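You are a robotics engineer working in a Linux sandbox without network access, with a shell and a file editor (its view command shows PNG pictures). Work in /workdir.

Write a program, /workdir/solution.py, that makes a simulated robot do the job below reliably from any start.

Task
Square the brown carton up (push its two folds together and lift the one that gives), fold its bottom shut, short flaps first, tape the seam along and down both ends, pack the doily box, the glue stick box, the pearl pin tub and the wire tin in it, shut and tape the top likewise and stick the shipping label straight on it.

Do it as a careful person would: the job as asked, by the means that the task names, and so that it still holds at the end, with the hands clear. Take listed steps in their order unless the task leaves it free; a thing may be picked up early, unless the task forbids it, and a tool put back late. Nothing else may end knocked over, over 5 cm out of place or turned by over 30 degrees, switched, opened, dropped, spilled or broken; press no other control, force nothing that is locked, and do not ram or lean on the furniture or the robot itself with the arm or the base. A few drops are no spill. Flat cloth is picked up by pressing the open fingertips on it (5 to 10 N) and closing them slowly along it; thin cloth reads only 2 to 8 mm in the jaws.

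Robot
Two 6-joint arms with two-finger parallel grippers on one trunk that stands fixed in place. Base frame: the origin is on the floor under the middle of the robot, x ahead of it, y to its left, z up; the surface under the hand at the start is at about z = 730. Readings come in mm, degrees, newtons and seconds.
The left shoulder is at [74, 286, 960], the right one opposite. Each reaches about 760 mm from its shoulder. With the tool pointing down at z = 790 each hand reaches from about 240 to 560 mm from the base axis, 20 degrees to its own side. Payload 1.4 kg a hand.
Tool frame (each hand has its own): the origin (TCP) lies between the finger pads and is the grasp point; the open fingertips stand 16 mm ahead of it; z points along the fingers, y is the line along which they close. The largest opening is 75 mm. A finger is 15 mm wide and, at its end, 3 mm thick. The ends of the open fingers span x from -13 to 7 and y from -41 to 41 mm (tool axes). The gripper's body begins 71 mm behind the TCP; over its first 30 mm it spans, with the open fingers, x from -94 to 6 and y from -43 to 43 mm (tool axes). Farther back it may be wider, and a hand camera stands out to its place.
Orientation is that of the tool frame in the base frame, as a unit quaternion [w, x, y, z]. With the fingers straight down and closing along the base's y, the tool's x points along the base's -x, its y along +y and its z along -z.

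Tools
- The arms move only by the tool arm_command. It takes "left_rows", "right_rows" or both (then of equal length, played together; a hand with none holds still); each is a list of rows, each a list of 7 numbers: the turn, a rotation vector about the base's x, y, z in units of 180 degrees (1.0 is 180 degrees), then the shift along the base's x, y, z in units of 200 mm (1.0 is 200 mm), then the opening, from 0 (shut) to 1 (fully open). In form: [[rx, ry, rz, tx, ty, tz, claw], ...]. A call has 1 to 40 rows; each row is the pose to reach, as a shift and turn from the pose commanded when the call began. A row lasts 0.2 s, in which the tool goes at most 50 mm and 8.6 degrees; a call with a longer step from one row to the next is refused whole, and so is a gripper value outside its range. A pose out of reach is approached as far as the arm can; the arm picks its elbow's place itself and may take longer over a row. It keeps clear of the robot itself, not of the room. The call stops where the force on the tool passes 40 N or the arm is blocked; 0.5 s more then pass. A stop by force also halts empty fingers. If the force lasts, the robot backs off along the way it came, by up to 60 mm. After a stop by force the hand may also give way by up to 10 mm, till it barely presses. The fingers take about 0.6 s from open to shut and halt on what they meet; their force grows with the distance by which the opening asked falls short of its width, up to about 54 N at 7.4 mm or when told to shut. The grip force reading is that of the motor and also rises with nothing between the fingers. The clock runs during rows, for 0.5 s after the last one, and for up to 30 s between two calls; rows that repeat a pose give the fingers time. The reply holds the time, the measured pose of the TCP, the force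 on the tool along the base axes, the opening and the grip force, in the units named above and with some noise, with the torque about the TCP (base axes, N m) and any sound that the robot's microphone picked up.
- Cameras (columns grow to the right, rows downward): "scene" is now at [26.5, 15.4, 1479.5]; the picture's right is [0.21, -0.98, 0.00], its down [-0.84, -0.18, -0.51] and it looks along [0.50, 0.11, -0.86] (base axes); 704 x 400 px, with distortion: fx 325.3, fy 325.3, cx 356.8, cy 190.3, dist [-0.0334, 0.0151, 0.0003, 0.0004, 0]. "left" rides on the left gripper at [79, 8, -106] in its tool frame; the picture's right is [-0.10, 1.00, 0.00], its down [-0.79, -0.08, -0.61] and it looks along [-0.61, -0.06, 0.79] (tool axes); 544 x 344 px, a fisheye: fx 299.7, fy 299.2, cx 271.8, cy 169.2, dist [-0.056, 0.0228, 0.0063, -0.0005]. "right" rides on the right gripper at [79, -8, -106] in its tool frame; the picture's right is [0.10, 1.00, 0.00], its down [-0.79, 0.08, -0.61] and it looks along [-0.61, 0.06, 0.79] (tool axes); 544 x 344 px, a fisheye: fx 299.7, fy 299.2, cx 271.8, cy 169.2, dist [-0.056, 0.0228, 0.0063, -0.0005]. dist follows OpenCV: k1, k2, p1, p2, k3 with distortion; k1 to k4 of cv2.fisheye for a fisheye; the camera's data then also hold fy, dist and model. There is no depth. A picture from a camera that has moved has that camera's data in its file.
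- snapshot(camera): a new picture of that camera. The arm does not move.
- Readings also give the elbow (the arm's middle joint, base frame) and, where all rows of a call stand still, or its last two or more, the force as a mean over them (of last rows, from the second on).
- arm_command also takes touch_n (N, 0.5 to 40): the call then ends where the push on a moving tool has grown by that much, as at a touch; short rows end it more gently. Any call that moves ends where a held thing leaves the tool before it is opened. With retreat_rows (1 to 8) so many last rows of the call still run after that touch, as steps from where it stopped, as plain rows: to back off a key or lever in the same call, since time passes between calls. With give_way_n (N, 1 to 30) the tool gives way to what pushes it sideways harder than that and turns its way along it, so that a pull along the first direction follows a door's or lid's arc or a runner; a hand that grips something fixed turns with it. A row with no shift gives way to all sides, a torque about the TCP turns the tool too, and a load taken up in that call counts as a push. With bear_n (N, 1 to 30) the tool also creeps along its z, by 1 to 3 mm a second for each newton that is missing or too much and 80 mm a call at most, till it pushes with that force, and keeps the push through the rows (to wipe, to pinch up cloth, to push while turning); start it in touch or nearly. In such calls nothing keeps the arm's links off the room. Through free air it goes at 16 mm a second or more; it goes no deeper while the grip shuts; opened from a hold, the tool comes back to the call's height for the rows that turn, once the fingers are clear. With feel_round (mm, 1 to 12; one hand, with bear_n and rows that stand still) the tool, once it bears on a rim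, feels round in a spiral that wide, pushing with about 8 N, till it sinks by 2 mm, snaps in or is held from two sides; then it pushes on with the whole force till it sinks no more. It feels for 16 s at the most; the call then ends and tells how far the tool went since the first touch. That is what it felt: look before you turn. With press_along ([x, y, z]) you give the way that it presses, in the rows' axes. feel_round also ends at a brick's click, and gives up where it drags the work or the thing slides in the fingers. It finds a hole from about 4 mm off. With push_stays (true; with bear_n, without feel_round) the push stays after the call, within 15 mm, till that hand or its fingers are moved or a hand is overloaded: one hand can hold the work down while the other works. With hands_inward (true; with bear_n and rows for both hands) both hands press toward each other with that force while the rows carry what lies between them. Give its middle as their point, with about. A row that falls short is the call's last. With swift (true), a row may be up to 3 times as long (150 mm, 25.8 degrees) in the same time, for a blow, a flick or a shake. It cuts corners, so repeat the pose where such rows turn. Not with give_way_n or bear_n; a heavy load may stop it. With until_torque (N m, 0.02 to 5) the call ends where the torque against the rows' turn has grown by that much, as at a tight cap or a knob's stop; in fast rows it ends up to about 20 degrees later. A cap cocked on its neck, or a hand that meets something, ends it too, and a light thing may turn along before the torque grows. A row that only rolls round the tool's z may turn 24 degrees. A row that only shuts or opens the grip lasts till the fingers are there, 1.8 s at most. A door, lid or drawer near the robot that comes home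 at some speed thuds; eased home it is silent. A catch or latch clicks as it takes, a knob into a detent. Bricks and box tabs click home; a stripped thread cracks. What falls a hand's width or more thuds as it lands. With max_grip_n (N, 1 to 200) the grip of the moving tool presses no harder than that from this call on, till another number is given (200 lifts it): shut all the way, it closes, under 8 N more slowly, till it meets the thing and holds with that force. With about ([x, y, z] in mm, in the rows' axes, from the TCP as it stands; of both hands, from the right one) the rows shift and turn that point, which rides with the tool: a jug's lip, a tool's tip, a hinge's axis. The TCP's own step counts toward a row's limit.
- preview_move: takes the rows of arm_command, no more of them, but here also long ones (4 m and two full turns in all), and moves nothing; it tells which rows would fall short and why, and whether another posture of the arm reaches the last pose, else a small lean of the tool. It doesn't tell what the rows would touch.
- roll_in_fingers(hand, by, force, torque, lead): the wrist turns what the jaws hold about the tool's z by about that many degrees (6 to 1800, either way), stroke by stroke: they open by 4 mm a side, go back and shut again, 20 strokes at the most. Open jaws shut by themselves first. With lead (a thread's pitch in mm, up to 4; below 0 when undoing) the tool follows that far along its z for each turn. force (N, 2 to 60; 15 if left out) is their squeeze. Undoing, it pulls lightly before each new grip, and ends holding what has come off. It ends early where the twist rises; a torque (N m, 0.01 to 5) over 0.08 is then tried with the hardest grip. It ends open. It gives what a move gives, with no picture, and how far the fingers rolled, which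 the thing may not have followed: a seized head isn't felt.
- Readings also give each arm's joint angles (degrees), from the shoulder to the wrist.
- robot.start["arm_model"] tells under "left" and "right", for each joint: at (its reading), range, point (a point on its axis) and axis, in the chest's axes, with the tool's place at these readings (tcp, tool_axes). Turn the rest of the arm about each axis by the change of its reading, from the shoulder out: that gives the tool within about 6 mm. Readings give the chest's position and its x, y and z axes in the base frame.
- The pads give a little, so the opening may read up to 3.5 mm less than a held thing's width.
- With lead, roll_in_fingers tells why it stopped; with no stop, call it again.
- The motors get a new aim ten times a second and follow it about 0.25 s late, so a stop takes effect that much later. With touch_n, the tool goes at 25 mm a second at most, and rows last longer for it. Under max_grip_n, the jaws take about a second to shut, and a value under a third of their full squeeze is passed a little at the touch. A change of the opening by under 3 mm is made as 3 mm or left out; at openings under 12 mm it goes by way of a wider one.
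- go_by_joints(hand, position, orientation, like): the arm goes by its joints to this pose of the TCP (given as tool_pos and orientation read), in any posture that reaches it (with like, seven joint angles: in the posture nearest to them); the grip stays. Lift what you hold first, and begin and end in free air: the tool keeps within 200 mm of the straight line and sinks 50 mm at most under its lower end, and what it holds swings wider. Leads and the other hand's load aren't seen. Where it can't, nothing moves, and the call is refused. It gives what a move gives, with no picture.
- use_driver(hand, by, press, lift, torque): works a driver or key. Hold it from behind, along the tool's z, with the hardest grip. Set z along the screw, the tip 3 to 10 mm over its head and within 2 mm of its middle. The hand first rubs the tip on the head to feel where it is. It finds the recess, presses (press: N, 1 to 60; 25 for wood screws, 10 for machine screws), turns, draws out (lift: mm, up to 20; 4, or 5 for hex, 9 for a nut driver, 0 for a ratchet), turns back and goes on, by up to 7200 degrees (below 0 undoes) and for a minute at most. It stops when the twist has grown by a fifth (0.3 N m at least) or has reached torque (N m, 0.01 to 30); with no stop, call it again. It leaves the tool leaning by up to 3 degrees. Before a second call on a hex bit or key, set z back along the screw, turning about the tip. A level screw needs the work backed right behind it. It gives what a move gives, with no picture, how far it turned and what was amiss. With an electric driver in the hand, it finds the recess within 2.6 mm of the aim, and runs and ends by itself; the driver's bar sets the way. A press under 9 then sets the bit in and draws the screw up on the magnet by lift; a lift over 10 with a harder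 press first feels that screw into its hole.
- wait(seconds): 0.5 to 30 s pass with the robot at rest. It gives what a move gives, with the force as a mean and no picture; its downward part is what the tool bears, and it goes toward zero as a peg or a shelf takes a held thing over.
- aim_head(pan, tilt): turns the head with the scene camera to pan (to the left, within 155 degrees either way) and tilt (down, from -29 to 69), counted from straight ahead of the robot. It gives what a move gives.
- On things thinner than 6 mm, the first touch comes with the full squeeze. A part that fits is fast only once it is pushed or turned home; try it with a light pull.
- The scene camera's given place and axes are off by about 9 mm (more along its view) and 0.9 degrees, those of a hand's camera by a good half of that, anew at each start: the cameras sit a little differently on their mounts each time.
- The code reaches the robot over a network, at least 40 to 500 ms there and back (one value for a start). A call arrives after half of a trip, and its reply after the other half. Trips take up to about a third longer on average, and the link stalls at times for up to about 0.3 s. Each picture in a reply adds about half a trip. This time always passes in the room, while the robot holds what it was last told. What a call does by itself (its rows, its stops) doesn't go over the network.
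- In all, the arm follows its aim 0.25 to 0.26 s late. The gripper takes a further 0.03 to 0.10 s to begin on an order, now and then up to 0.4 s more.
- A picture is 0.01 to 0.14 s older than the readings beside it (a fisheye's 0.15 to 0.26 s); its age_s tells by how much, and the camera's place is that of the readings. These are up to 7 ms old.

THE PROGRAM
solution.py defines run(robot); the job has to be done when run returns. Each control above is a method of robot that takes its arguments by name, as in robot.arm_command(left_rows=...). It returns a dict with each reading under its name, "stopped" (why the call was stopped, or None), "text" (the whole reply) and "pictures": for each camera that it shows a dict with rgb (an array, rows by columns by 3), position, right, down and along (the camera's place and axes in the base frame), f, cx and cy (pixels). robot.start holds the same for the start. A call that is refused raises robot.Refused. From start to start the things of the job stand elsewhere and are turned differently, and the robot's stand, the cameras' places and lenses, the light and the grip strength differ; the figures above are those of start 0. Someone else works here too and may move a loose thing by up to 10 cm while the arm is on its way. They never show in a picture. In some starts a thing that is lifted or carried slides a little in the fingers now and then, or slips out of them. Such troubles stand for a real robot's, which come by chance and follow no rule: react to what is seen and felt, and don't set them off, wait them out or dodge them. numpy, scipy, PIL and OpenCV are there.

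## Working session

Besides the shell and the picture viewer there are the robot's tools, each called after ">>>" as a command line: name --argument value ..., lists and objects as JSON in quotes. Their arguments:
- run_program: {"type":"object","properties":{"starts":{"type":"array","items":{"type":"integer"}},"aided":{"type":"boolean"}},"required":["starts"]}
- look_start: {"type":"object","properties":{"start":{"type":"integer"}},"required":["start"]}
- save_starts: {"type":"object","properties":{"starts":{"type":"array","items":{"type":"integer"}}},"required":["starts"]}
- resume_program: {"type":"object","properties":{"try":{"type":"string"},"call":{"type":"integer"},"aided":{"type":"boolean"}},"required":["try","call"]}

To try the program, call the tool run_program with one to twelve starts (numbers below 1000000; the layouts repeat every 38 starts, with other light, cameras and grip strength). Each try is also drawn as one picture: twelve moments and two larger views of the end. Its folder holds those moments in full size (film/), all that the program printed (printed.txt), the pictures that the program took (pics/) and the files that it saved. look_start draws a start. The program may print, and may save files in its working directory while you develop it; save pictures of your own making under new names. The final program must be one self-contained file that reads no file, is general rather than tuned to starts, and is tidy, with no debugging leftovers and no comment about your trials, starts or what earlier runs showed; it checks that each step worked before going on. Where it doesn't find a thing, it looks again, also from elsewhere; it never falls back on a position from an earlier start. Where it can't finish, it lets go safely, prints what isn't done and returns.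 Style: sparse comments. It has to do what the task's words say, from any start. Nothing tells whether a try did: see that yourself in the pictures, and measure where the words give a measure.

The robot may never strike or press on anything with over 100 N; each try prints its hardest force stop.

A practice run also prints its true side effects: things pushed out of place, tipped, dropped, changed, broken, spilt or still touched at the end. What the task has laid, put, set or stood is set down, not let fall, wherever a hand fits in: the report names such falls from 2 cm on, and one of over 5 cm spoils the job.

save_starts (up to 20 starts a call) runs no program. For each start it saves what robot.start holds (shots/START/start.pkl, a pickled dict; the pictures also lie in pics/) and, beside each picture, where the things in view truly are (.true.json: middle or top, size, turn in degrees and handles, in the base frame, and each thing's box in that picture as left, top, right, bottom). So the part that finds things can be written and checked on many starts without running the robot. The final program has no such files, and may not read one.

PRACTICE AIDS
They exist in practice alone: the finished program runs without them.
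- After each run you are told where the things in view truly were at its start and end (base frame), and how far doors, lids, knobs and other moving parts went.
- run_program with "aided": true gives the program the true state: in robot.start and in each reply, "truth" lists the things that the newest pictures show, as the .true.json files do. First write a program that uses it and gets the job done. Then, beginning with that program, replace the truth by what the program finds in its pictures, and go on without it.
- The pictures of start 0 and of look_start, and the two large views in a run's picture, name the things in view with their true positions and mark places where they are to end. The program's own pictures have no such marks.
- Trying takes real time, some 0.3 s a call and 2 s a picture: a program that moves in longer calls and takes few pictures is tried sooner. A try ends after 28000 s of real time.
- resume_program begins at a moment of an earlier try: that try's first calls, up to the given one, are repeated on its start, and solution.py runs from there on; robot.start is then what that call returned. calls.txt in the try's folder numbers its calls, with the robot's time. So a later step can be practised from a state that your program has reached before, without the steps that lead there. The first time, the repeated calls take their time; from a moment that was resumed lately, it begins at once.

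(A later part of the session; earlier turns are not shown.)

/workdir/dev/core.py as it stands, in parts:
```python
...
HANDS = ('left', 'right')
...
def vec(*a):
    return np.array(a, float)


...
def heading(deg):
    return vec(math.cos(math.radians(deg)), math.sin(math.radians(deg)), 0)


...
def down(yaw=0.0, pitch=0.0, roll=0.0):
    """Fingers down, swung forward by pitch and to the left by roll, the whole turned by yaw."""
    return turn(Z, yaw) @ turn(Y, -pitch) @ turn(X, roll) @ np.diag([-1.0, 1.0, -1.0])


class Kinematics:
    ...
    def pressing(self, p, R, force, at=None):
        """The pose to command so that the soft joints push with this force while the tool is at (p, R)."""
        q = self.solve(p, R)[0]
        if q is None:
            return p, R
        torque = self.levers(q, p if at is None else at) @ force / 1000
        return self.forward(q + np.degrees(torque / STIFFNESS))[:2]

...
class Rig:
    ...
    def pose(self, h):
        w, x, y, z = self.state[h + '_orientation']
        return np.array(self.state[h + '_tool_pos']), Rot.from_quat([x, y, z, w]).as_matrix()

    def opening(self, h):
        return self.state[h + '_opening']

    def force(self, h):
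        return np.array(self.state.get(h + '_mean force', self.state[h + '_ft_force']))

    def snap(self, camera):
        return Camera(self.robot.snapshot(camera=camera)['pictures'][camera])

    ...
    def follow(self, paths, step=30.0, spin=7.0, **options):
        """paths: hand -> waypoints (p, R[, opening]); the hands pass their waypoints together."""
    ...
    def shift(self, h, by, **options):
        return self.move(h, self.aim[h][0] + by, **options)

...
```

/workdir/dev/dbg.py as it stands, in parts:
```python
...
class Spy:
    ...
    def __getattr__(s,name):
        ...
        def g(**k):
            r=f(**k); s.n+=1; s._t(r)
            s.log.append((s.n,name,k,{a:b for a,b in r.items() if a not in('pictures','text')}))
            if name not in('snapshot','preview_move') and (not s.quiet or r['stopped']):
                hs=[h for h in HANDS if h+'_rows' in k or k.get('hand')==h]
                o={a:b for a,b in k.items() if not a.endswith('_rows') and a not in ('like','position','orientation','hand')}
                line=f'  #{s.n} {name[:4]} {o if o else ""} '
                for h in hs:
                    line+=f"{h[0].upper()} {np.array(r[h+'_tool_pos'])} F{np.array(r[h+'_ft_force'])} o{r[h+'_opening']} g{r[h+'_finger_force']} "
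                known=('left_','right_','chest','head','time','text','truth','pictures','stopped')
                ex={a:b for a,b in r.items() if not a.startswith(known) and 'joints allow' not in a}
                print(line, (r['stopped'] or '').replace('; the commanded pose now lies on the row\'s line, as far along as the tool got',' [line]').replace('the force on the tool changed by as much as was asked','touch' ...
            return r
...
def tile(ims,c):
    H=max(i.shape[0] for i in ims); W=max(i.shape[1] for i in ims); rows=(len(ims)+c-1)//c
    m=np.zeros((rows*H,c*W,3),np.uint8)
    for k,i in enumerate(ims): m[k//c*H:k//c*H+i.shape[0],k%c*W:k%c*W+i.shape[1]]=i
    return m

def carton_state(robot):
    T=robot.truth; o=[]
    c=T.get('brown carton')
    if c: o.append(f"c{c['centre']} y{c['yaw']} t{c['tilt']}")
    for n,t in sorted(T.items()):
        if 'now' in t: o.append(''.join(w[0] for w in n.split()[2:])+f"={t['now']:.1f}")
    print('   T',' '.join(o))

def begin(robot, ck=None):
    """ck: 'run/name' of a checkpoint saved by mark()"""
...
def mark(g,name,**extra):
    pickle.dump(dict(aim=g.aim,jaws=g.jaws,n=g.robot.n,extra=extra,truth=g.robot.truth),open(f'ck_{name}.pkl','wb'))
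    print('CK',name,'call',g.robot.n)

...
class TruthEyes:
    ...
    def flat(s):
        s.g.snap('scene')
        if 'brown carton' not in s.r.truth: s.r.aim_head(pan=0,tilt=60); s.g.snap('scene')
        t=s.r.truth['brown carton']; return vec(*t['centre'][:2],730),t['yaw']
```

View /workdir/start0/pics/000_scene.png

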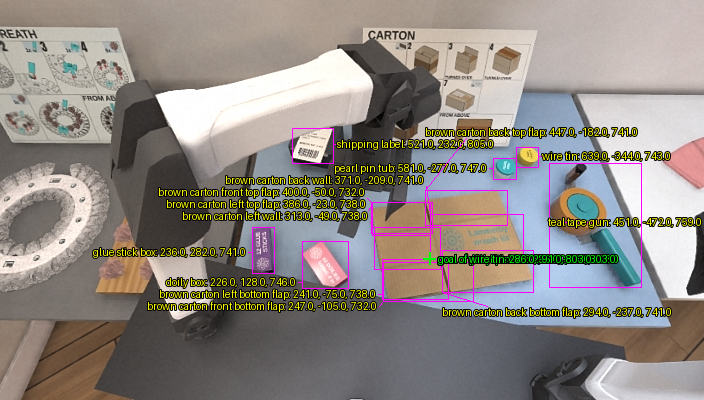

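```bash
cd /workdir; cat shots/0/pics/000_scene.true.json | python3 -c "
import json,sys
d=json.load(sys.stdin)
for t in (d if isinstance(d,list) else d.get('things',d)): print(json.dumps(t))
"; ls runs/021_start2 runs/021_start2/film; cat runs/021_start2/printed.txt
```

```text
{"name": "brown carton", "centre": [324.0, -78.0, 732.0], "size": [200.0, 91.0, 4.0], "yaw": -70.0, "tilt": 0, "foot_top_z": [730.0, 733.0]}
{"name": "doily box", "centre": [226.0, 128.0, 746.0], "size": [105.0, 54.0, 32.0], "yaw": -132.0, "tilt": 0, "foot_top_z": [730.0, 762.0], "box": [302, 241, 348, 288]}
{"name": "brown carton inside", "top": [286.0, -91.0, 803.0], "size": [188.0, 128.0], "yaw": -70.0}
{"name": "glue stick box", "centre": [236.0, 282.0, 741.0], "size": [108.0, 40.0, 22.0], "yaw": 23.0, "tilt": 0, "foot_top_z": [730.0, 752.0], "box": [252, 227, 274, 273]}
{"name": "pearl pin tub", "centre": [581.0, -277.0, 747.0], "size": [52.0, 52.0, 35.0], "yaw": -10.0, "tilt": 0, "foot_top_z": [730.0, 765.0], "box": [493, 158, 516, 179]}
{"name": "wire tin", "centre": [639.0, -344.0, 743.0], "size": [51.0, 51.0, 26.0], "yaw": -171.0, "tilt": 0, "foot_top_z": [730.0, 756.0], "box": [516, 147, 538, 167]}
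{"name": "shipping label", "centre": [521.0, 232.0, 805.0], "size": [76.0, 114.0, 0.0], "yaw": -92.0, "tilt": 0, "foot_top_z": [804.0, 806.0], "box": [292, 128, 333, 163]}
{"name": "brown carton left wall", "centre": [313.0, -49.0, 738.0], "moves": "turns", "axis": [-0.94, -0.34, 0.0], "pivot": [337.0, -115.0, 739.0], "now": 2.0, "shut_open": [90.0, 0.0], "box": [374, 227, 440, 269]}
{"name": "brown carton left bottom flap", "centre": [241.0, -75.0, 738.0], "handles": [[222.0, -106.0, 739.0]], "moves": "turns", "axis": [0.34, -0.94, 0.03], "pivot": [274.0, -63.0, 738.0], "now": 0.0, "shut_open": [90.0, 0.0], "box": [382, 259, 448, 299]}
{"name": "brown carton left top flap", "centre": [386.0, -23.0, 738.0], "handles": [[412.0, -14.0, 738.0]], "moves": "turns", "axis": [-0.34, 0.94, -0.03], "pivot": [353.0, -35.0, 738.0], "now": 0.0, "shut_open": [90.0, 0.0], "box": [372, 202, 430, 235]}
{"name": "brown carton front bottom flap", "centre": [247.0, -105.0, 732.0], "handles": [[210.0, -84.0, 732.0]], "moves": "turns", "axis": [-0.34, 0.94, 0.0], "pivot": [281.0, -93.0, 732.0], "now": 0.0, "shut_open": [90.0, 0.0], "box": [383, 262, 473, 301]}
{"name": "brown carton front top flap", "centre": [400.0, -50.0, 732.0], "handles": [[426.0, -41.0, 732.0]], "moves": "turns", "axis": [0.34, -0.94, 0.0], "pivot": [367.0, -62.0, 732.0], "now": 0.0, "shut_open": [90.0, 0.0], "box": [371, 202, 432, 233]}
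{"name": "teal tape gun", "centre": [451.0, -472.0, 759.0], "size": [307.0, 125.0, 58.0], "yaw": 24.0, "tilt": 0, "foot_top_z": [730.0, 788.0], "handles": [[373.0, -526.0, 759.0]], "box": [549, 163, 641, 287]}
{"name": "brown carton back bottom flap", "centre": [294.0, -237.0, 741.0], "handles": [[280.0, -276.0, 741.0]], "moves": "turns", "axis": [0.34, -0.94, 0.0], "pivot": [328.0, -225.0, 741.0], "now": 0.0, "shut_open": [90.0, 0.0], "box": [442, 250, 533, 292]}
{"name": "brown carton back wall", "centre": [371.0, -209.0, 741.0], "moves": "turns", "axis": [-0.94, -0.34, 0.0], "pivot": [405.0, -303.0, 739.0], "now": 178.0, "shut_open": [90.0, 0.0], "box": [430, 214, 523, 262]}
{"name": "brown carton back top flap", "centre": [447.0, -182.0, 741.0], "handles": [[473.0, -173.0, 741.0]], "moves": "turns", "axis": [-0.34, 0.94, 0.0], "pivot": [414.0, -194.0, 741.0], "now": 0.0, "shut_open": [90.0, 0.0], "box": [425, 190, 507, 225]}
runs/021_start2:
calls.txt
ck_open.pkl
film
film.png
pics
printed.txt
solution.py

runs/021_start2/film:
00_0s.png
01_0s.png
02_7s.png
03_7s.png
04_13s.png
05_14s.png
06_15s.png
07_20s.png
08_25s.png
09_25s.png
10_30s.png
11_33s.png
  #3 arm_ {'touch_n': 6} L [383.6  43.3 748.6] F[ 1.5 -0.3  1.2] o0.0 g43.0  stopped in row 9 (left hand): touch [line] 
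  #4 arm_ {'touch_n': 6} R [ 392.9 -184.9  758.7] F[-2.5 -1.1  1.2] o0.0 g43.2  stopped in row 7 (right hand): touch [line] 
(array([429.,  -1., 730.]), -95.0)
  #10 arm_ {'touch_n': 6} L [440.4 130.5 742.3] F[ 1.   0.7 -1. ] o0.0 g43.1  stopped in row 9 (left hand): touch [line] 
  #11 arm_ {'touch_n': 6} R [ 405.6 -279.7  767.7] F[-0.2 -0.4  0. ] o4.2 g0.0  stopped in row 3 (right hand): touch [line] 
contact [435.4  71.4 741.5] [ 411.3 -221.8  767.3] 294.1847388807184 4.2
span -59.9696112097389 [-0.8 -0.4  0.2] [-0.6  0.2 -1.6]
   T c[424.0, -59.0, 732.0] y-94.0 t0 bbf=0.0 btf=0.0 bw=178.0 fbf=0.0 ftf=0.1 lbf=0.0 ltf=0.0 lw=2.0 rbf=-0.0 rtf=-0.0 rw=2.0
CK open call 23
```

```bash
cd /workdir; cat dev/overlay.py; python3 dev/overlay.py | head -60
```

```text
import sys; sys.path.insert(0,'/workdir/dev')
from dbg import *
S=1.0
im=np.full((900,1300,3),255,np.uint8)
P=lambda p:(int((650-p[1])*S),int((900-p[0])*S))
for x in range(0,900,100): cv2.line(im,P((x,650)),P((x,-650)),(220,220,220),1); cv2.putText(im,str(x),P((x,650)),0,0.4,(0,0,0))
for y in range(-600,700,100): cv2.line(im,P((0,y)),P((900,y)),(220,220,220),1); cv2.putText(im,str(y),P((10,y)),0,0.4,(0,0,0))
def rect(c,yaw,a0,a1,b0,b1,col):
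    u=heading(yaw); v=np.cross(Z,u)
    cv2.polylines(im,[np.array([P(c+u*a+v*b) for a,b in((a0,b0),(a1,b0),(a1,b1),(a0,b1))])],True,col,1,cv2.LINE_AA)
for s in range(38):
    T={}
    for c in('scene','left','right'):
        for t in json.load(open(f'shots/{s}/pics/000_{c}.true.json'))['things']: T[t['name']]=t
    row=f'{s:2d}'
    for n,col in (('brown carton',(60,120,160)),('doily box',(180,100,255)),('glue stick box',(160,0,120)),('pearl pin tub',(160,160,0)),('wire tin',(0,200,220)),('shipping label',(0,0,0)),('teal tape gun',(0,160,0))):
        if n not in T: row+=' -'*6; continue
        t=T[n]; c=np.array(t['centre']); a,b=t['size'][:2]
        row+=f" |{c[0]:4.0f},{c[1]:4.0f}"+(f",{t['yaw']:4.0f}" if 'tub' not in n and 'tin' not in n else '')
        if n=='brown carton': rect(c,t['yaw'],-100,240,-113,113,col)
        elif 'tub' in n or 'tin' in n: cv2.circle(im,P(c),26,col,1)
        else: rect(c,t['yaw'],-a/2,a/2,-b/2,b/2,col)
    print(row)
cv2.imwrite('tmp/a.png',im)
 0 | 324, -78, -70 | 226, 128,-132 | 236, 282,  23 | 581,-277 | 639,-344 | 521, 232, -92 | 451,-472,  24
 1 | 374, -62, -79 | 421, 171,  13 | 384, 356,  84 | 769,-385 | 683,-338 | 549, 273, -90 | 507,-485,  21
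 2 | 386,   0, -88 | 496, 194, -64 | 346, 247, -36 | 630,-142 | 788,-315 | 539, 330, -91 | 497,-400,  16
 3 - - - - - - | 642,  86, -51 | 723, 376,-149 | 433,-229 | 445,-408 | 781, 204,-135 | 215,-301, -24
 4 | 386,-143, -83 | 390,  85, -10 | 331, 309, 155 | 602,-252 | 658,-312 | 562, 288, -84 | 474,-450,  20
 5 | 319, -80, -51 | 430, 112, -31 | 284, 119,-145 | 593,-295 | 653,-371 | 567, 284,-113 | 436,-485,  21
 6 | 428,-118, -79 | 341, 159,  22 | 407, 292, -25 | 703,-320 | 748,-397 | 580, 295,-113 | 497,-482,  16
 7 | 306,-113, -93 | 319, 128,  50 | 334, 320,   7 | 527,-245 | 618,-343 | 496, 265, -85 | 436,-485,  21
 8 | 356, -30, -43 | 326, 211,   2 | 340, 405, -35 | 587,-252 | 712,-293 | 474, 318, -86 | 430,-409,  22
 9 | 330, -93, -61 | 431, 116,-151 | 339, 202, 131 | 576,-238 | 581,-337 | 546, 307,-126 | 436,-485,  21
10 | 352, -16, -63 | 326, 185, 142 | 262, 298,-101 | 581,-236 | 682,-313 | 494, 233, -94 | 485,-448,  21
11 | 304,   9, -79 | 423, 225, -44 | 331, 340,   8 | 543,-206 | 677,-305 | 479, 343, -90 | 436,-415,  21
12 | 352, -94, -71 | 457, 192,  98 | 370, 343, -96 | 611,-205 | 634,-303 | 537, 329,-108 | 435,-413,  18
13 | 412, -67, -62 | 299, 249, -45 | 485, 130, -23 | 684,-189 | 700,-291 | 604, 332, -95 - - - - - -
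14 | 391,  30,-103 | 601, 160, 122 | 646, 314, 145 | 481,-271 | 466,-406 | 776, 184,-132 | 216,-301, -22
15 | 344, -55, -79 | 384, 159, -24 | 213, 169,-135 | 554,-174 | 647,-262 | 553, 342, -74 | 436,-399,  25
16 | 391, -15, -64 | 280, 210, -43 | 380, 414, -90 | 664,-210 | 773,-369 | 484, 299, -97 | 507,-414,  17
17 | 326, -56, -95 | 404, 209, 165 | 352, 323,  35 | 585,-191 | 650,-298 | 537, 341,-106 | 426,-393,  20
18 | 345,-151, -86 | 376,  83,  55 | 221, 193,  18 | 570,-269 | 655,-322 | 506, 264, -94 - - - - - -
19 | 333, -49, -96 | 438, 147, 127 | 331, 259,  36 | 561,-150 | 648,-288 | 457, 318, -87 | 439,-407,  23
20 | 318, -67, -84 | 411, 161, 153 | 276, 283, 136 | 564,-211 | 662,-318 | 543, 318, -90 | 431,-415,  19
21 | 339, -26, -79 | 356, 159, -53 | 365, 272, -28 | 614,-276 | 708,-323 | 514, 308, -90 | 471,-450,  21
22 | 304, -62, -79 | 412, 103, -50 | 332, 221,  30 | 600,-338 | 537,-290 | 479, 273, -90 | 436,-485,  21
23 | 404,-105, -61 | 442, 174,  41 | 270, 258,  13 | 640,-212 | 676,-320 | 546, 273, -73 - - - - - -
24 | 342, -72, -60 | 477, 101,-173 | 312, 208, 116 | 567,-272 | 630,-340 | 488, 291,-117 | 444,-456,  17
25 | 410, -97, -79 | 505, 123,  43 | 398, 264,  -5 | 648,-321 | 765,-383 | 585, 237, -90 | 542,-521,  21
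26 | 389,   5, -64 | 395, 240, -17 | 474, 403,-164 | 652,-204 | 779,-335 | 593, 317, -88 | 513,-411,  22
27 | 370,-140, -46 | 255, 150,  28 | 290, 306,-171 | 640,-212 | 660,-338 | 576, 304,-101 | 471,-450,  21
28 | 342, -32, -81 | 269, 211, 115 | 493, 204, -40 | 698,-347 | 560,-187 | 562, 346,-103 | 449,-402,  19
29 | 281,  27, -70 | 400, 227,  68 | 227, 381,  26 | 546,-166 | 660,-282 | 500, 349, -70 | 406,-374,  28
30 | 395,-155, -84 | 451, 204,  25 | 444,  51,  54 | 577,-211 | 680,-352 | 649, 278,-116 - - - - - -
31 | 317,   5, -68 | 319, 233, -16 | 342, 420, -10 | 580,-155 | 561,-241 | 493, 332, -81 | 436,-415,  21
32 | 306,  61, -82 | 437, 261, 166 | 296, 402,  -3 | 534, -91 | 616,-209 | 527, 411, -93 | 440,-343,  15
33 | 312, -11,-103 | 418, 181, -30 | 312, 272, 128 | 550,-273 | 639,-374 | 563, 295,-100 | 436,-485,  21
34 | 304, -42, -91 | 317, 188,  38 | 257, 385,  52 | 527, -98 | 637,-257 | 512, 351, -84 | 411,-377,  25
35 | 431, -73, -81 | 439, 168, -38 | 353, 294, 138 | 680,-191 | 763,-317 | 593, 283, -83 | 538,-452,  23
36 | 304,   9, -79 | 443, 191, 102 | 357, 405,-164 | 540,-205 | 612,-267 | 479, 343, -90 | 436,-415,  21
37 | 374, -62, -79 | 461, 132, -40 | 486, 372,  38 | 612,-283 | 753,-391 | 549, 273, -90 | 507,-485,  21
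```

```bash
cd /workdir; python3 -c "
import sys; sys.path.insert(0,'dev')
from dbg import *
ims=[cv2.resize(cv2.imread(f'shots/{s}/pics/000_scene.png'),None,fx=0.62,fy=0.62,interpolation=cv2.INTER_AREA) for s in (2,3,5,8,13,14,18,22,25,30,32,34)]
cv2.imwrite('tmp/a.png',tile(ims,3))"
```

```text
(no output)
```

View /workdir/tmp/a.png

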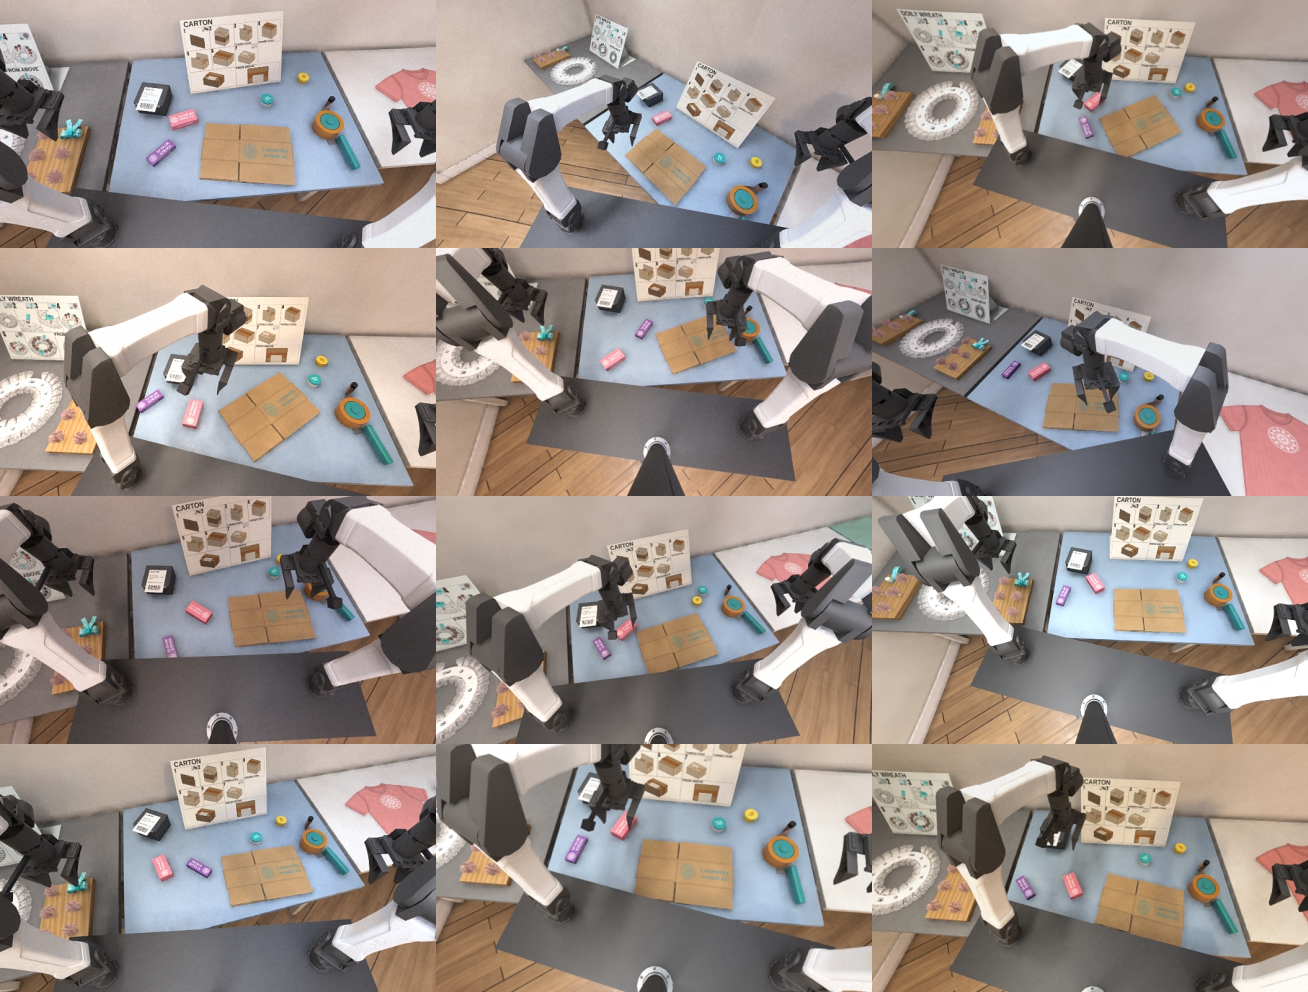

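```bash
cd /workdir; cat > dev/job.py <<'EOF'
from core import *

LENGTH, WIDTH, HEIGHT, FLAP, BOARD = 200.0, 140.0, 91.0, 68.0, 3.5
SIDE = {'left': -1, 'right': 1}
HOME = {'left': (vec(300, 380, 990), down(0, 20)), 'right': (vec(300, -400, 990), down(0, 20))}


class Job:
    def __init__(self, rig, eyes):
        self.rig, self.eyes = rig, eyes

    def press(self, h, p, R, force):
        return self.rig.kin[h].pressing(p, R, force)

    def touch_down(self, h, depth=45):
        """Lowers a hand until it touches; returns the TCP's place there."""
        self.rig.shift(h, -Z * depth, step=4, touch_n=6)
        return self.rig.pose(h)[0]

    def open_flat(self, gauge, lean):
        rig = self.rig
        c, yaw = self.eyes.flat()
        u = heading(yaw)
        at = {'left': -LENGTH / 2 - 35, 'right': LENGTH / 2 + WIDTH + 38}
        R = {'left': down(yaw + 90, 0, -35), 'right': down(yaw + 90, 0, lean)}
        jaws = {'left': 0, 'right': gauge}
        rig.follow({h: [(c + u * at[h] + Z * z, R[h], jaws[h]) for z in (150, 50, 38)] for h in HANDS})
        p = {h: self.touch_down(h) for h in HANDS}
        for travel in (14, 8, 5, 5, 4, 4, 4, 4, 4, 4, 4):
            p = {h: p[h] - u * SIDE[h] * travel for h in HANDS}
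            rig.follow({h: [self.press(h, p[h], R[h], -Z * 2)] for h in HANDS}, step=5)
            if np.dot(rig.force('right') - rig.force('left'), u) > 9:
                break
        a, b = (rig.pose(h)[0] for h in HANDS)
        print('contact',a,b,np.dot(b-a,u),rig.opening('right'))
        ray = lambda deg: u * math.cos(math.radians(deg)) + Z * math.sin(math.radians(deg))
        hinge = b - WIDTH * ray(2)
        plan = [(2, 8), (2, 13), (3, 15), (5, 16), (8, 17), (12, 17), (17, 16), (23, 14), (29, 12), (35, 10), (40, 9)]
        rig.follow({'left': [self.press('left', a, R['left'], u * f - Z * 2) for _, f in plan],
                    'right': [self.press('right', hinge + WIDTH * ray(t), R['right'], -ray(t / 2) * f) for t, f in plan]})
        span = np.dot(rig.pose('right')[0] - rig.pose('left')[0] - (b - a), u)
        print('span',span,rig.force('left'),rig.force('right'))
        return a,hinge,u,R
EOF
cat > solution.py <<'EOF'
import sys; sys.path.insert(0,'/workdir/dev')
from dbg import *
from job import *
def run(robot):
    robot,g,ex=begin(robot); robot.quiet=True
    j=Job(g,TruthEyes(g))
    r=j.open_flat(10,32); carton_state(robot)
    mark(g,'open',r=r)
EOF
cat runs/015_start2/solution.py | head -60; cat runs/016_start2/solution.py | head -40
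```

```text
import sys; sys.path.insert(0,'/workdir/dev')
from dbg import *
def run(robot):
    robot,g,_=begin(robot); robot.quiet=True; robot.n=10
    c=vec(386,0,730); u=heading(-88); v=np.cross(Z,u)
    RL=down(2,0,-40); RR=down(2,0,45)
    a=g.pose('left')[0]; b=g.pose('right')[0]
    g.aim['left']=g.kin['left'].pressing(a,RL,u*20-Z*2); g.aim['right']=g.kin['right'].pressing(b,RR,-u*20)
    g.snap('scene')
    W=lambda: robot.truth['brown carton right wall']['now']
    def rep(t): print(t,g.pose('left')[0],g.force('left'),g.pose('right')[0],g.force('right'),W(),robot.truth['brown carton']['centre'],robot.truth['brown carton']['tilt'])
    rad=lambda th: u*math.cos(math.radians(th))+Z*math.sin(math.radians(th))
    hinge=b-140*rad(10.7)
    def arc(t0,t1,F=10):
        ts=np.linspace(t0,t1,int(abs(t1-t0)/4)+2)[1:]
        f=lambda t: F*(rad(t*0.6))
        g.follow({'left':[g.kin['left'].pressing(a,RL,u*np.dot(f(t),u)-Z*2) for t in ts],'right':[g.kin['right'].pressing(hinge+140*rad(t),RR,-f(t)) for t in ts]})
        rep(t1)
    arc(10.7,30,14); arc(30,60,8); arc(60,90,5)
    g.follow({'left':[(a-u*20+Z*10,RL),(a-u*60+Z*70,RL),(a-u*170+Z*170,RL)]})
    rep('left away')
    mark(g,'at90',hinge=hinge)
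    for top in (110,130,150):
        g.follow({'right':[g.kin['right'].pressing(hinge+140*rad(t),RR,-Z*3) for t in np.arange(top-15,top+1,5)]})
        rep(top)
    g.snap('scene')
    g.wait(3)
    for t in np.arange(top-10,39,-10):
        g.move('right',hinge+140*rad(t)+rad(t-90)*4,RR,step=8); rep(('back',int(t)))
        if W()>t+12: break
    g.shift('right',Z*40+u*40)
    for k in range(3):
        g.wait(5); rep('rest')
    g.snap('scene')
import sys; sys.path.insert(0,'/workdir/dev')
from dbg import *
def run(robot):
    robot,g,ex=begin(robot,'015/at90'); robot.quiet=True
    hinge=ex['hinge']
    c=vec(386,-8,730); u=heading(-87); v=np.cross(Z,u)
    RR=down(2,0,45)
    g.snap('scene')
    W=lambda n='right wall': robot.truth['brown carton '+n]['now']
    def rep(t): print(t,g.pose('right')[0],g.force('right'),end=''); carton_state(robot)
    rad=lambda th: u*math.cos(math.radians(th))+Z*math.sin(math.radians(th))
    g.follow({'right':[g.kin['right'].pressing(hinge+140*rad(t),RR,-Z*3) for t in np.arange(95,133,4)]})
    rep('top'); g.wait(10); rep('held')
    g.follow({'right':[(hinge+140*rad(t)+rad(t-90)*4,RR) for t in np.arange(125,60,-5)]})
    g.shift('right',Z*50+u*30); rep('free')
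    mark(g,'squared')
    R=down(-20,40,0); R=down(15,40,0)
    h=c-v*45.5+Z*(873.5-730)+u*25+Z*12
    fl=lambda a,r=50: h+r*(-v*math.cos(math.radians(a))-Z*math.sin(math.radians(a)))+(Z*math.cos(math.radians(a))-v*math.sin(math.radians(a)))*4+ (-v*14)
    g.move('right',fl(-40),R); g.snap('scene')
    for top in (45,90,110,130):
        g.follow({'right':[(fl(a),R) for a in np.linspace(-20,top,12)]}); rep(('push',top))
        g.snap('scene')
        g.follow({'right':[(fl(a),R) for a in np.linspace(top,-20,12)]}); rep(('back',top))
    g.wait(20); rep('rest')
```

>>> run_program --starts '[2,40,78,116]' --aided true

```text
start 2: the program ran to its end; ended at 13 s after 6 calls; force stops 0; side effects: none; picture: runs/022_start2/film.png
truly, at the start (base frame, mm): brown carton middle [386.0, 0.0, 732.0], turned -88.0 degrees; doily box middle [496.0, 194.0, 746.0], turned -64.0 degrees; brown carton inside top [347.0, -1.0, 803.0], turned -88.0 degrees; glue stick box middle [346.0, 247.0, 741.0], turned -36.0 degrees; pearl pin tub middle [630.0, -142.0, 747.0], turned 127.0 degrees; wire tin middle [788.0, -315.0, 743.0], turned 159.0 degrees; shipping label middle [539.0, 330.0, 805.0], turned -91.0 degrees; doily ruffle middle [202.0, 558.0, 769.0], turned -16.0 degrees; doily ruffle middle [285.0, 574.0, 769.0], turned 31.0 degrees; doily ruffle middle [186.0, 643.0, 769.0], turned -157.0 degrees; doily ruffle middle [268.0, 659.0, 769.0], turned -110.0 degrees; ribbon bow middle [390.0, 595.0, 762.0], turned 101.0 degrees; teal tape gun middle [497.0, -400.0, 759.0], turned 16.0 degrees; pick board middle [277.0, 617.0, 743.0], turned -79.0 degrees; doily ruffle middle [351.0, 675.0, 769.0], turned -63.0 degrees; brown carton right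 bottom flap middle [315.0, -173.0, 734.0], turned to -0.0 degrees (shut 90.0, open 0.0)
truly, at the end (base frame, mm): brown carton middle [386.0, 0.0, 732.0], turned -88.0 degrees; doily box middle [496.0, 194.0, 746.0], turned -64.0 degrees; brown carton inside top [347.0, -1.0, 803.0], turned -88.0 degrees; glue stick box middle [346.0, 247.0, 741.0], turned -36.0 degrees; pearl pin tub middle [630.0, -142.0, 747.0], turned 127.0 degrees; wire tin middle [788.0, -315.0, 743.0], turned 159.0 degrees; shipping label middle [539.0, 330.0, 805.0], turned -91.0 degrees; brown carton left wall middle [385.0, 30.0, 738.0], turned to 2.0 degrees (shut 90.0, open 0.0); brown carton left bottom flap middle [308.0, 27.0, 738.0], turned to 0.0 degrees (shut 90.0, open 0.0); brown carton right wall middle [392.0, -170.0, 734.0], turned to 2.0 degrees (shut 90.0, open 0.0); brown carton left top flap middle [463.0, 33.0, 738.0], turned to 0.0 degrees (shut 90.0, open 0.0); brown carton back wall middle [391.0, -140.0, 741.0], turned to 178.0 degrees (shut 90.0, open 0.0); brown carton front bottom flap middle [305.0, -3.0, 732.0], turned to 0.0 degrees (shut 90.0, open 0.0); brown carton right bottom flap middle [315.0, -173.0, 734.0], turned to -0.0 degrees (shut 90.0, open 0.0); brown carton right top flap middle [469.0, -167.0, 734.0], turned to -0.0 degrees (shut 90.0, open 0.0); brown carton front top flap middle [467.0, 3.0, 732.0], turned to 0.0 degrees (shut 90.0, open 0.0)
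truly, parts that move: brown carton right bottom flap turns from 90 (shut) to 0 (open) degrees: -0 at the start, -0 to -0 on the way, -0 at the end; brown carton left wall turns from 90 (shut) to 0 (open) degrees: 2 at the start, 2 to 2 on the way, 2 at the end; brown carton right wall turns from 90 (shut) to 0 (open) degrees: 2 at the start, 2 to 2 on the way, 2 at the end; brown carton left bottom flap turns from 90 (shut) to 0 (open) degrees: 0 at the start, 0 to 0 on the way, 0 at the end; brown carton left top flap turns from 90 (shut) to 0 (open) degrees: 0 at the start, 0 to 0 on the way, 0 at the end; brown carton right top flap turns from 90 (shut) to 0 (open) degrees: -0 at the start, -0 to -0 on the way, -0 at the end; brown carton back wall turns from 90 (shut) to 0 (open) degrees: 178 at the start, 178 to 178 on the way, 178 at the end; brown carton back top flap turns from 90 (shut) to 0 (open) degrees: 0 at the start, 0 to 0 on the way, 0 at the end
  #3 arm_ {'touch_n': 6} L [379.3 134.1 740.8] F[0.8 0.1 0.7] o0.0 g40.5  stopped in row 10 (left hand): touch [line] 
  #4 arm_ {'touch_n': 6} R [ 395.5 -276.5  749.7] F[1.1 0.6 0.8] o10.1 g0.1  stopped in row 8 (right hand): touch [line] 
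contact [378.6 126.4 740.1] [ 395.4 -272.4  748.3] 399.14337335981736 10.3
span -60.95713000655966 [-0.7  0.1  1.1] [ 1.4 -0.9 -1.5]
   T c[386.0, 0.0, 732.0] y-88.0 t0 bbf=0.0 btf=0.0 bw=178.0 fbf=0.0 ftf=0.0 lbf=0.0 ltf=0.0 lw=2.0 rbf=-0.0 rtf=-0.0 rw=2.0
CK open call 6

start 40: the program ran to its end; ended at 15 s after 6 calls; force stops 0; side effects: none; picture: runs/022_start40/film.png
truly, at the start (base frame, mm): brown carton middle [386.0, 0.0, 732.0], turned -88.0 degrees; doily box middle [496.0, 194.0, 746.0], turned -64.0 degrees; brown carton inside top [347.0, -1.0, 803.0], turned -88.0 degrees; glue stick box middle [346.0, 247.0, 741.0], turned -36.0 degrees; pearl pin tub middle [630.0, -142.0, 747.0], turned 127.0 degrees; wire tin middle [788.0, -315.0, 743.0], turned 159.0 degrees; shipping label middle [539.0, 330.0, 805.0], turned -91.0 degrees; doily ruffle middle [202.0, 558.0, 769.0], turned -16.0 degrees; doily ruffle middle [285.0, 574.0, 769.0], turned 31.0 degrees; teal tape gun middle [497.0, -400.0, 759.0], turned 16.0 degrees; doily ruffle middle [186.0, 643.0, 769.0], turned -157.0 degrees; doily ruffle middle [268.0, 659.0, 769.0], turned -110.0 degrees; ribbon bow middle [390.0, 595.0, 762.0], turned 101.0 degrees; pick board middle [277.0, 617.0, 743.0], turned -79.0 degrees; doily ruffle middle [351.0, 675.0, 769.0], turned -63.0 degrees; brown carton right bottom flap middle [315.0, -173.0, 734.0], turned to -0.0 degrees (shut 90.0, open 0.0)
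truly, at the end (base frame, mm): brown carton middle [386.0, 0.0, 732.0], turned -88.0 degrees; doily box middle [496.0, 194.0, 746.0], turned -64.0 degrees; brown carton inside top [347.0, -1.0, 803.0], turned -88.0 degrees; glue stick box middle [346.0, 247.0, 741.0], turned -36.0 degrees; pearl pin tub middle [630.0, -142.0, 747.0], turned 127.0 degrees; wire tin middle [788.0, -315.0, 743.0], turned 159.0 degrees; shipping label middle [539.0, 330.0, 805.0], turned -91.0 degrees; brown carton left wall middle [385.0, 30.0, 738.0], turned to 2.0 degrees (shut 90.0, open 0.0); brown carton left bottom flap middle [308.0, 27.0, 738.0], turned to 0.0 degrees (shut 90.0, open 0.0); brown carton right wall middle [392.0, -170.0, 734.0], turned to 2.0 degrees (shut 90.0, open 0.0); brown carton left top flap middle [463.0, 33.0, 738.0], turned to 0.0 degrees (shut 90.0, open 0.0); brown carton back wall middle [391.0, -140.0, 741.0], turned to 178.0 degrees (shut 90.0, open 0.0); brown carton front bottom flap middle [305.0, -3.0, 732.0], turned to 0.0 degrees (shut 90.0, open 0.0); brown carton right bottom flap middle [315.0, -173.0, 734.0], turned to -0.0 degrees (shut 90.0, open 0.0); brown carton right top flap middle [469.0, -167.0, 734.0], turned to -0.0 degrees (shut 90.0, open 0.0); brown carton front top flap middle [467.0, 3.0, 732.0], turned to 0.0 degrees (shut 90.0, open 0.0)
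truly, parts that move: brown carton right bottom flap turns from 90 (shut) to 0 (open) degrees: -0 at the start, -0 to -0 on the way, -0 at the end; brown carton left wall turns from 90 (shut) to 0 (open) degrees: 2 at the start, 2 to 2 on the way, 2 at the end; brown carton right wall turns from 90 (shut) to 0 (open) degrees: 2 at the start, 2 to 2 on the way, 2 at the end; brown carton left bottom flap turns from 90 (shut) to 0 (open) degrees: 0 at the start, 0 to 0 on the way, 0 at the end; brown carton left top flap turns from 90 (shut) to 0 (open) degrees: 0 at the start, 0 to 0 on the way, 0 at the end; brown carton right top flap turns from 90 (shut) to 0 (open) degrees: -0 at the start, -0 to -0 on the way, -0 at the end; brown carton back wall turns from 90 (shut) to 0 (open) degrees: 178 at the start, 178 to 178 on the way, 178 at the end; brown carton front bottom flap turns from 90 (shut) to 0 (open) degrees: 0 at the start, 0 to 0 on the way, 0 at the end
  #3 arm_ {'touch_n': 6} L [379.9 134.1 741. ] F[-1.   0.4  0.3] o0.0 g42.4  stopped in row 10 (left hand): touch [line] 
  #4 arm_ {'touch_n': 6} R [ 393.6 -278.1  749.5] F[ 2.1 -1.2  1.5] o10.1 g0.1  stopped in row 7 (right hand): touch [line] 
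contact [379.1 126.8 740.1] [ 393.5 -274.3  748.5] 401.35821346987535 10.1
span -58.98626794988347 [ 0.4  0.5 -0.6] [ 2.3 -0.7  0. ]
   T c[386.0, 0.0, 732.0] y-88.0 t0 bbf=0.0 bw=178.0 fbf=0.0 ftf=0.0 lbf=0.0 ltf=0.0 lw=2.0 rbf=-0.0 rtf=-0.0 rw=2.0
CK open call 6

start 78: the program ran to its end; ended at 14 s after 7 calls; force stops 0; side effects: kit carton is still touched; kit carton back is still touched; kit carton left is still touched; picture: runs/022_start78/film.png
truly, at the start (base frame, mm): brown carton middle [386.0, 0.0, 732.0], turned -88.0 degrees; doily box middle [496.0, 194.0, 746.0], turned -64.0 degrees; brown carton inside top [347.0, -1.0, 803.0], turned -88.0 degrees; glue stick box middle [346.0, 247.0, 741.0], turned -36.0 degrees; pearl pin tub middle [630.0, -142.0, 747.0], turned 127.0 degrees; wire tin middle [788.0, -315.0, 743.0], turned 159.0 degrees; shipping label middle [539.0, 330.0, 805.0], turned -91.0 degrees; doily ruffle middle [285.0, 574.0, 769.0], turned 31.0 degrees; ribbon bow middle [390.0, 595.0, 762.0], turned 101.0 degrees; doily ruffle middle [202.0, 558.0, 769.0], turned -16.0 degrees; doily ruffle middle [268.0, 659.0, 769.0], turned -110.0 degrees; doily ruffle middle [351.0, 675.0, 769.0], turned -63.0 degrees; pick board middle [277.0, 617.0, 743.0], turned -79.0 degrees; doily ruffle middle [186.0, 643.0, 769.0], turned -157.0 degrees; teal tape gun middle [497.0, -400.0, 759.0], turned 16.0 degrees; label feeder middle [565.0, 330.0, 767.0], turned -91.0 degrees
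truly, at the end (base frame, mm): brown carton middle [385.0, 6.0, 753.0], turned -87.0 degrees; doily box middle [496.0, 194.0, 746.0], turned -64.0 degrees; brown carton inside top [345.0, 19.0, 823.0], turned -87.0 degrees; glue stick box middle [346.0, 247.0, 741.0], turned -36.0 degrees; pearl pin tub middle [630.0, -142.0, 747.0], turned 127.0 degrees; wire tin middle [788.0, -315.0, 743.0], turned 159.0 degrees; shipping label middle [539.0, 330.0, 805.0], turned -91.0 degrees; brown carton left wall middle [384.0, 36.0, 753.0], turned to 2.1 degrees (shut 90.0, open 0.0); brown carton right wall middle [393.0, -160.0, 793.0], turned to 2.1 degrees (shut 90.0, open 0.0); brown carton left bottom flap middle [306.0, 33.0, 753.0], turned to 0.0 degrees (shut 90.0, open 0.0); brown carton left top flap middle [461.0, 40.0, 753.0], turned to 0.0 degrees (shut 90.0, open 0.0); brown carton right bottom flap middle [316.0, -163.0, 793.0], turned to -0.0 degrees (shut 90.0, open 0.0); brown carton back wall middle [392.0, -129.0, 793.0], turned to 177.9 degrees (shut 90.0, open 0.0); brown carton right top flap middle [470.0, -156.0, 793.0], turned to -0.0 degrees (shut 90.0, open 0.0); brown carton front bottom flap middle [304.0, 2.0, 753.0], turned to -0.0 degrees (shut 90.0, open 0.0); brown carton front top flap middle [466.0, 9.0, 753.0], turned to -0.0 degrees (shut 90.0, open 0.0)
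truly, parts that move: brown carton left wall turns from 90 (shut) to 0 (open) degrees: 2 at the start, 2 to 2.1 on the way, 2.1 at the end; brown carton right wall turns from 90 (shut) to 0 (open) degrees: 2 at the start, 2 to 2.1 on the way, 2.1 at the end; brown carton left bottom flap turns from 90 (shut) to 0 (open) degrees: 0 at the start, 0 to 0 on the way, 0 at the end; brown carton right bottom flap turns from 90 (shut) to 0 (open) degrees: -0 at the start, -0 to -0 on the way, -0 at the end; brown carton left top flap turns from 90 (shut) to 0 (open) degrees: 0 at the start, 0 to 0 on the way, 0 at the end; brown carton right top flap turns from 90 (shut) to 0 (open) degrees: -0 at the start, -0 to -0 on the way, -0 at the end; brown carton back wall turns from 90 (shut) to 0 (open) degrees: 178 at the start, 177.9 to 178 on the way, 177.9 at the end; brown carton back bottom flap turns from 90 (shut) to 0 (open) degrees: 0 at the start, 0 to 0 on the way, 0 at the end
  #3 arm_ {'touch_n': 6} L [379.4 134.5 740.9] F[1.  0.4 0. ] o0.0 g43.1  stopped in row 9 (left hand): touch [line] 
  #4 arm_ {'touch_n': 6} R [ 393.9 -276.2  749.3] F[ 0.7 -0.3 -0.5] o10.1 g0.0  stopped in row 7 (right hand): touch [line] 
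contact [380.2 117.6 739.7] [ 394.3 -264.6  748.3] 382.4592569902037 10.1
span -31.394831767080642 [0.3 5.7 2.4] [ 1.1 -9.2 -0.3]
   T c[385.0, 5.0, 753.0] y-87.0 t13 bbf=0.0 btf=0.0 bw=177.9 fbf=-0.0 ftf=-0.0 lbf=0.0 ltf=0.0 lw=2.1 rbf=-0.0 rtf=-0.0 rw=2.1
CK open call 7

start 116: the program ran to its end; ended at 12 s after 6 calls; force stops 0; side effects: none; picture: runs/022_start116/film.png
truly, at the start (base frame, mm): brown carton middle [386.0, 0.0, 732.0], turned -88.0 degrees; doily box middle [496.0, 194.0, 746.0], turned -64.0 degrees; brown carton inside top [347.0, -1.0, 803.0], turned -88.0 degrees; glue stick box middle [346.0, 247.0, 741.0], turned -36.0 degrees; pearl pin tub middle [630.0, -142.0, 747.0], turned 127.0 degrees; wire tin middle [788.0, -315.0, 743.0], turned 159.0 degrees; shipping label middle [539.0, 330.0, 805.0], turned -91.0 degrees; brown carton back bottom flap middle [310.0, -143.0, 741.0], turned to 0.0 degrees (shut 90.0, open 0.0); brown carton left wall middle [385.0, 30.0, 738.0], turned to 2.0 degrees (shut 90.0, open 0.0); brown carton back wall middle [391.0, -140.0, 741.0], turned to 178.0 degrees (shut 90.0, open 0.0); brown carton left bottom flap middle [308.0, 27.0, 738.0], turned to 0.0 degrees (shut 90.0, open 0.0); brown carton left top flap middle [463.0, 33.0, 738.0], turned to 0.0 degrees (shut 90.0, open 0.0); brown carton front bottom flap middle [305.0, -3.0, 732.0], turned to 0.0 degrees (shut 90.0, open 0.0); brown carton front top flap middle [467.0, 3.0, 732.0], turned to 0.0 degrees (shut 90.0, open 0.0); brown carton back top flap middle [472.0, -137.0, 741.0], turned to 0.0 degrees (shut 90.0, open 0.0); label feeder middle [565.0, 330.0, 767.0], turned -91.0 degrees
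truly, at the end (base frame, mm): brown carton middle [386.0, 0.0, 732.0], turned -88.0 degrees; doily box middle [496.0, 194.0, 746.0], turned -64.0 degrees; brown carton inside top [347.0, -1.0, 803.0], turned -88.0 degrees; glue stick box middle [346.0, 247.0, 741.0], turned -36.0 degrees; pearl pin tub middle [630.0, -142.0, 747.0], turned 127.0 degrees; wire tin middle [788.0, -315.0, 743.0], turned 159.0 degrees; shipping label middle [539.0, 330.0, 805.0], turned -91.0 degrees; brown carton left wall middle [385.0, 30.0, 738.0], turned to 2.0 degrees (shut 90.0, open 0.0); brown carton left bottom flap middle [308.0, 27.0, 738.0], turned to 0.0 degrees (shut 90.0, open 0.0); brown carton left top flap middle [463.0, 33.0, 738.0], turned to 0.0 degrees (shut 90.0, open 0.0); brown carton right wall middle [392.0, -170.0, 734.0], turned to 2.0 degrees (shut 90.0, open 0.0); brown carton back wall middle [391.0, -140.0, 741.0], turned to 178.0 degrees (shut 90.0, open 0.0); brown carton front bottom flap middle [305.0, -3.0, 732.0], turned to 0.0 degrees (shut 90.0, open 0.0); brown carton right bottom flap middle [315.0, -173.0, 734.0], turned to -0.0 degrees (shut 90.0, open 0.0); brown carton right top flap middle [469.0, -167.0, 734.0], turned to -0.0 degrees (shut 90.0, open 0.0); brown carton front top flap middle [467.0, 3.0, 732.0], turned to 0.0 degrees (shut 90.0, open 0.0)
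truly, parts that move: brown carton back bottom flap turns from 90 (shut) to 0 (open) degrees: 0 at the start, 0 to 0 on the way, 0 at the end; brown carton left wall turns from 90 (shut) to 0 (open) degrees: 2 at the start, 2 to 2 on the way, 2 at the end; brown carton back wall turns from 90 (shut) to 0 (open) degrees: 178 at the start, 178 to 178 on the way, 178 at the end; brown carton left bottom flap turns from 90 (shut) to 0 (open) degrees: 0 at the start, 0 to 0 on the way, 0 at the end; brown carton left top flap turns from 90 (shut) to 0 (open) degrees: 0 at the start, 0 to 0 on the way, 0 at the end; brown carton front bottom flap turns from 90 (shut) to 0 (open) degrees: 0 at the start, 0 to 0 on the way, 0 at the end; brown carton front top flap turns from 90 (shut) to 0 (open) degrees: 0 at the start, 0 to 0 on the way, 0 at the end; brown carton back top flap turns from 90 (shut) to 0 (open) degrees: 0 at the start, 0 to 0 on the way, 0 at the end
  #3 arm_ {'touch_n': 6} L [380.7 133.7 740.7] F[ 1.4 -0.2 -0.7] o0.0 g43.3  stopped in row 10 (left hand): touch [line] 
  #4 arm_ {'touch_n': 6} R [ 395.5 -278.   749.7] F[ 1.1 -2.6  2.3] o10.0 g0.0  stopped in row 8 (right hand): touch [line] 
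contact [379.5 127.9 740.3] [ 395.7 -274.8  748.3] 403.0200578871704 10.2
span -60.278496125667864 [ 0.1 -0.6 -0.2] [ 3.6 -0.3 -1.3]
   T c[386.0, 0.0, 732.0] y-88.0 t0 bbf=0.0 btf=0.0 bw=178.0 fbf=0.0 ftf=0.0 lbf=0.0 ltf=0.0 lw=2.0
CK open call 6
```

```bash
cd /workdir; cat > solution.py <<'EOF'
import sys; sys.path.insert(0,'/workdir/dev')
from dbg import *
from job import *
def run(robot):
    robot,g,ex=begin(robot); robot.quiet=2
    j=Job(g,TruthEyes(g)); rig=g
    W=lambda: (robot.truth['brown carton left wall']['now'],robot.truth['brown carton']['tilt'])
    for n,(gauge,lean,ll) in enumerate([(18,32,35),(14,32,35),(10,32,35),(6,32,35),(6,45,35),(10,45,35),(14,25,35)]):
        c, yaw = j.eyes.flat()
        u = heading(yaw)
        R = {'left': down(yaw + 90, 0, -ll), 'right': down(yaw + 90, 0, lean)}
        jaws = {'left': 0, 'right': gauge}
        at = {'left': -100-14, 'right': 240+14}
        rig.follow({h: [(c + u * (at[h]+SIDE[h]*18) + Z * z, R[h], jaws[h]) for z in ((150, 50, 36) if n==0 else (36,))] for h in HANDS})
        z = {h: j.touch_down(h)[2]-730 for h in HANDS}
        rig.follow({h: [j.press(h,c+u*(at[h]+SIDE[h]*d)+Z*z[h],R[h],-u*SIDE[h]*f-Z*1) for d,f in ((18,0),(10,2),(0,4),(0,7),(0,9))] for h in HANDS},step=6)
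        a, b = (rig.pose(h)[0] for h in HANDS)
        s=f'{gauge,lean,ll} z {z["left"]:.1f} {z["right"]:.1f} -> {a[2]-730:.1f} {b[2]-730:.1f} span {np.dot(b-a,u):.1f}'
        g.snap('scene')
        for f,up in ((13,0),(16,4),(17,10),(20,10),(24,10)):
            rig.follow({'left': [j.press('left', a, R['left'], u * f - Z * 2)], 'right': [j.press('right', b+Z*up, R['right'], -u * f)]},step=6)
            s+=f' | {f}: F{np.dot(rig.force("right"),u):.0f} dz{rig.pose("right")[0][2]-b[2]:.0f} {W()}'
            if W()[0]>4: break
        print(s)
        rig.follow({h:[(p,R[h]),(p+u*SIDE[h]*20+Z*3,R[h])] for h,p in zip(HANDS,(a,b))},step=10)
        if W()[0]>2.5:
            c, yaw = j.eyes.flat()
            rig.follow({'right':[(b+u*20+Z*80,R['right']),(c+u*180+Z*80,R['right']),(c+u*180+Z*5,R['right']),(c+u*180+Z*80,R['right']),(b+u*20+Z*80,R['right'])]})
            print('  flat again',W())
EOF
python3 - <<'EOF'
import re
s=open('/workdir/dev/dbg.py').read()
s=s.replace("and (not s.quiet or r['stopped']):","and (not s.quiet or (r['stopped'] and not (s.quiet==2 and 'as much as was asked' in r['stopped']))):")
open('/workdir/dev/dbg.py','w').write(s)
EOF
```

```text
(no output)
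```

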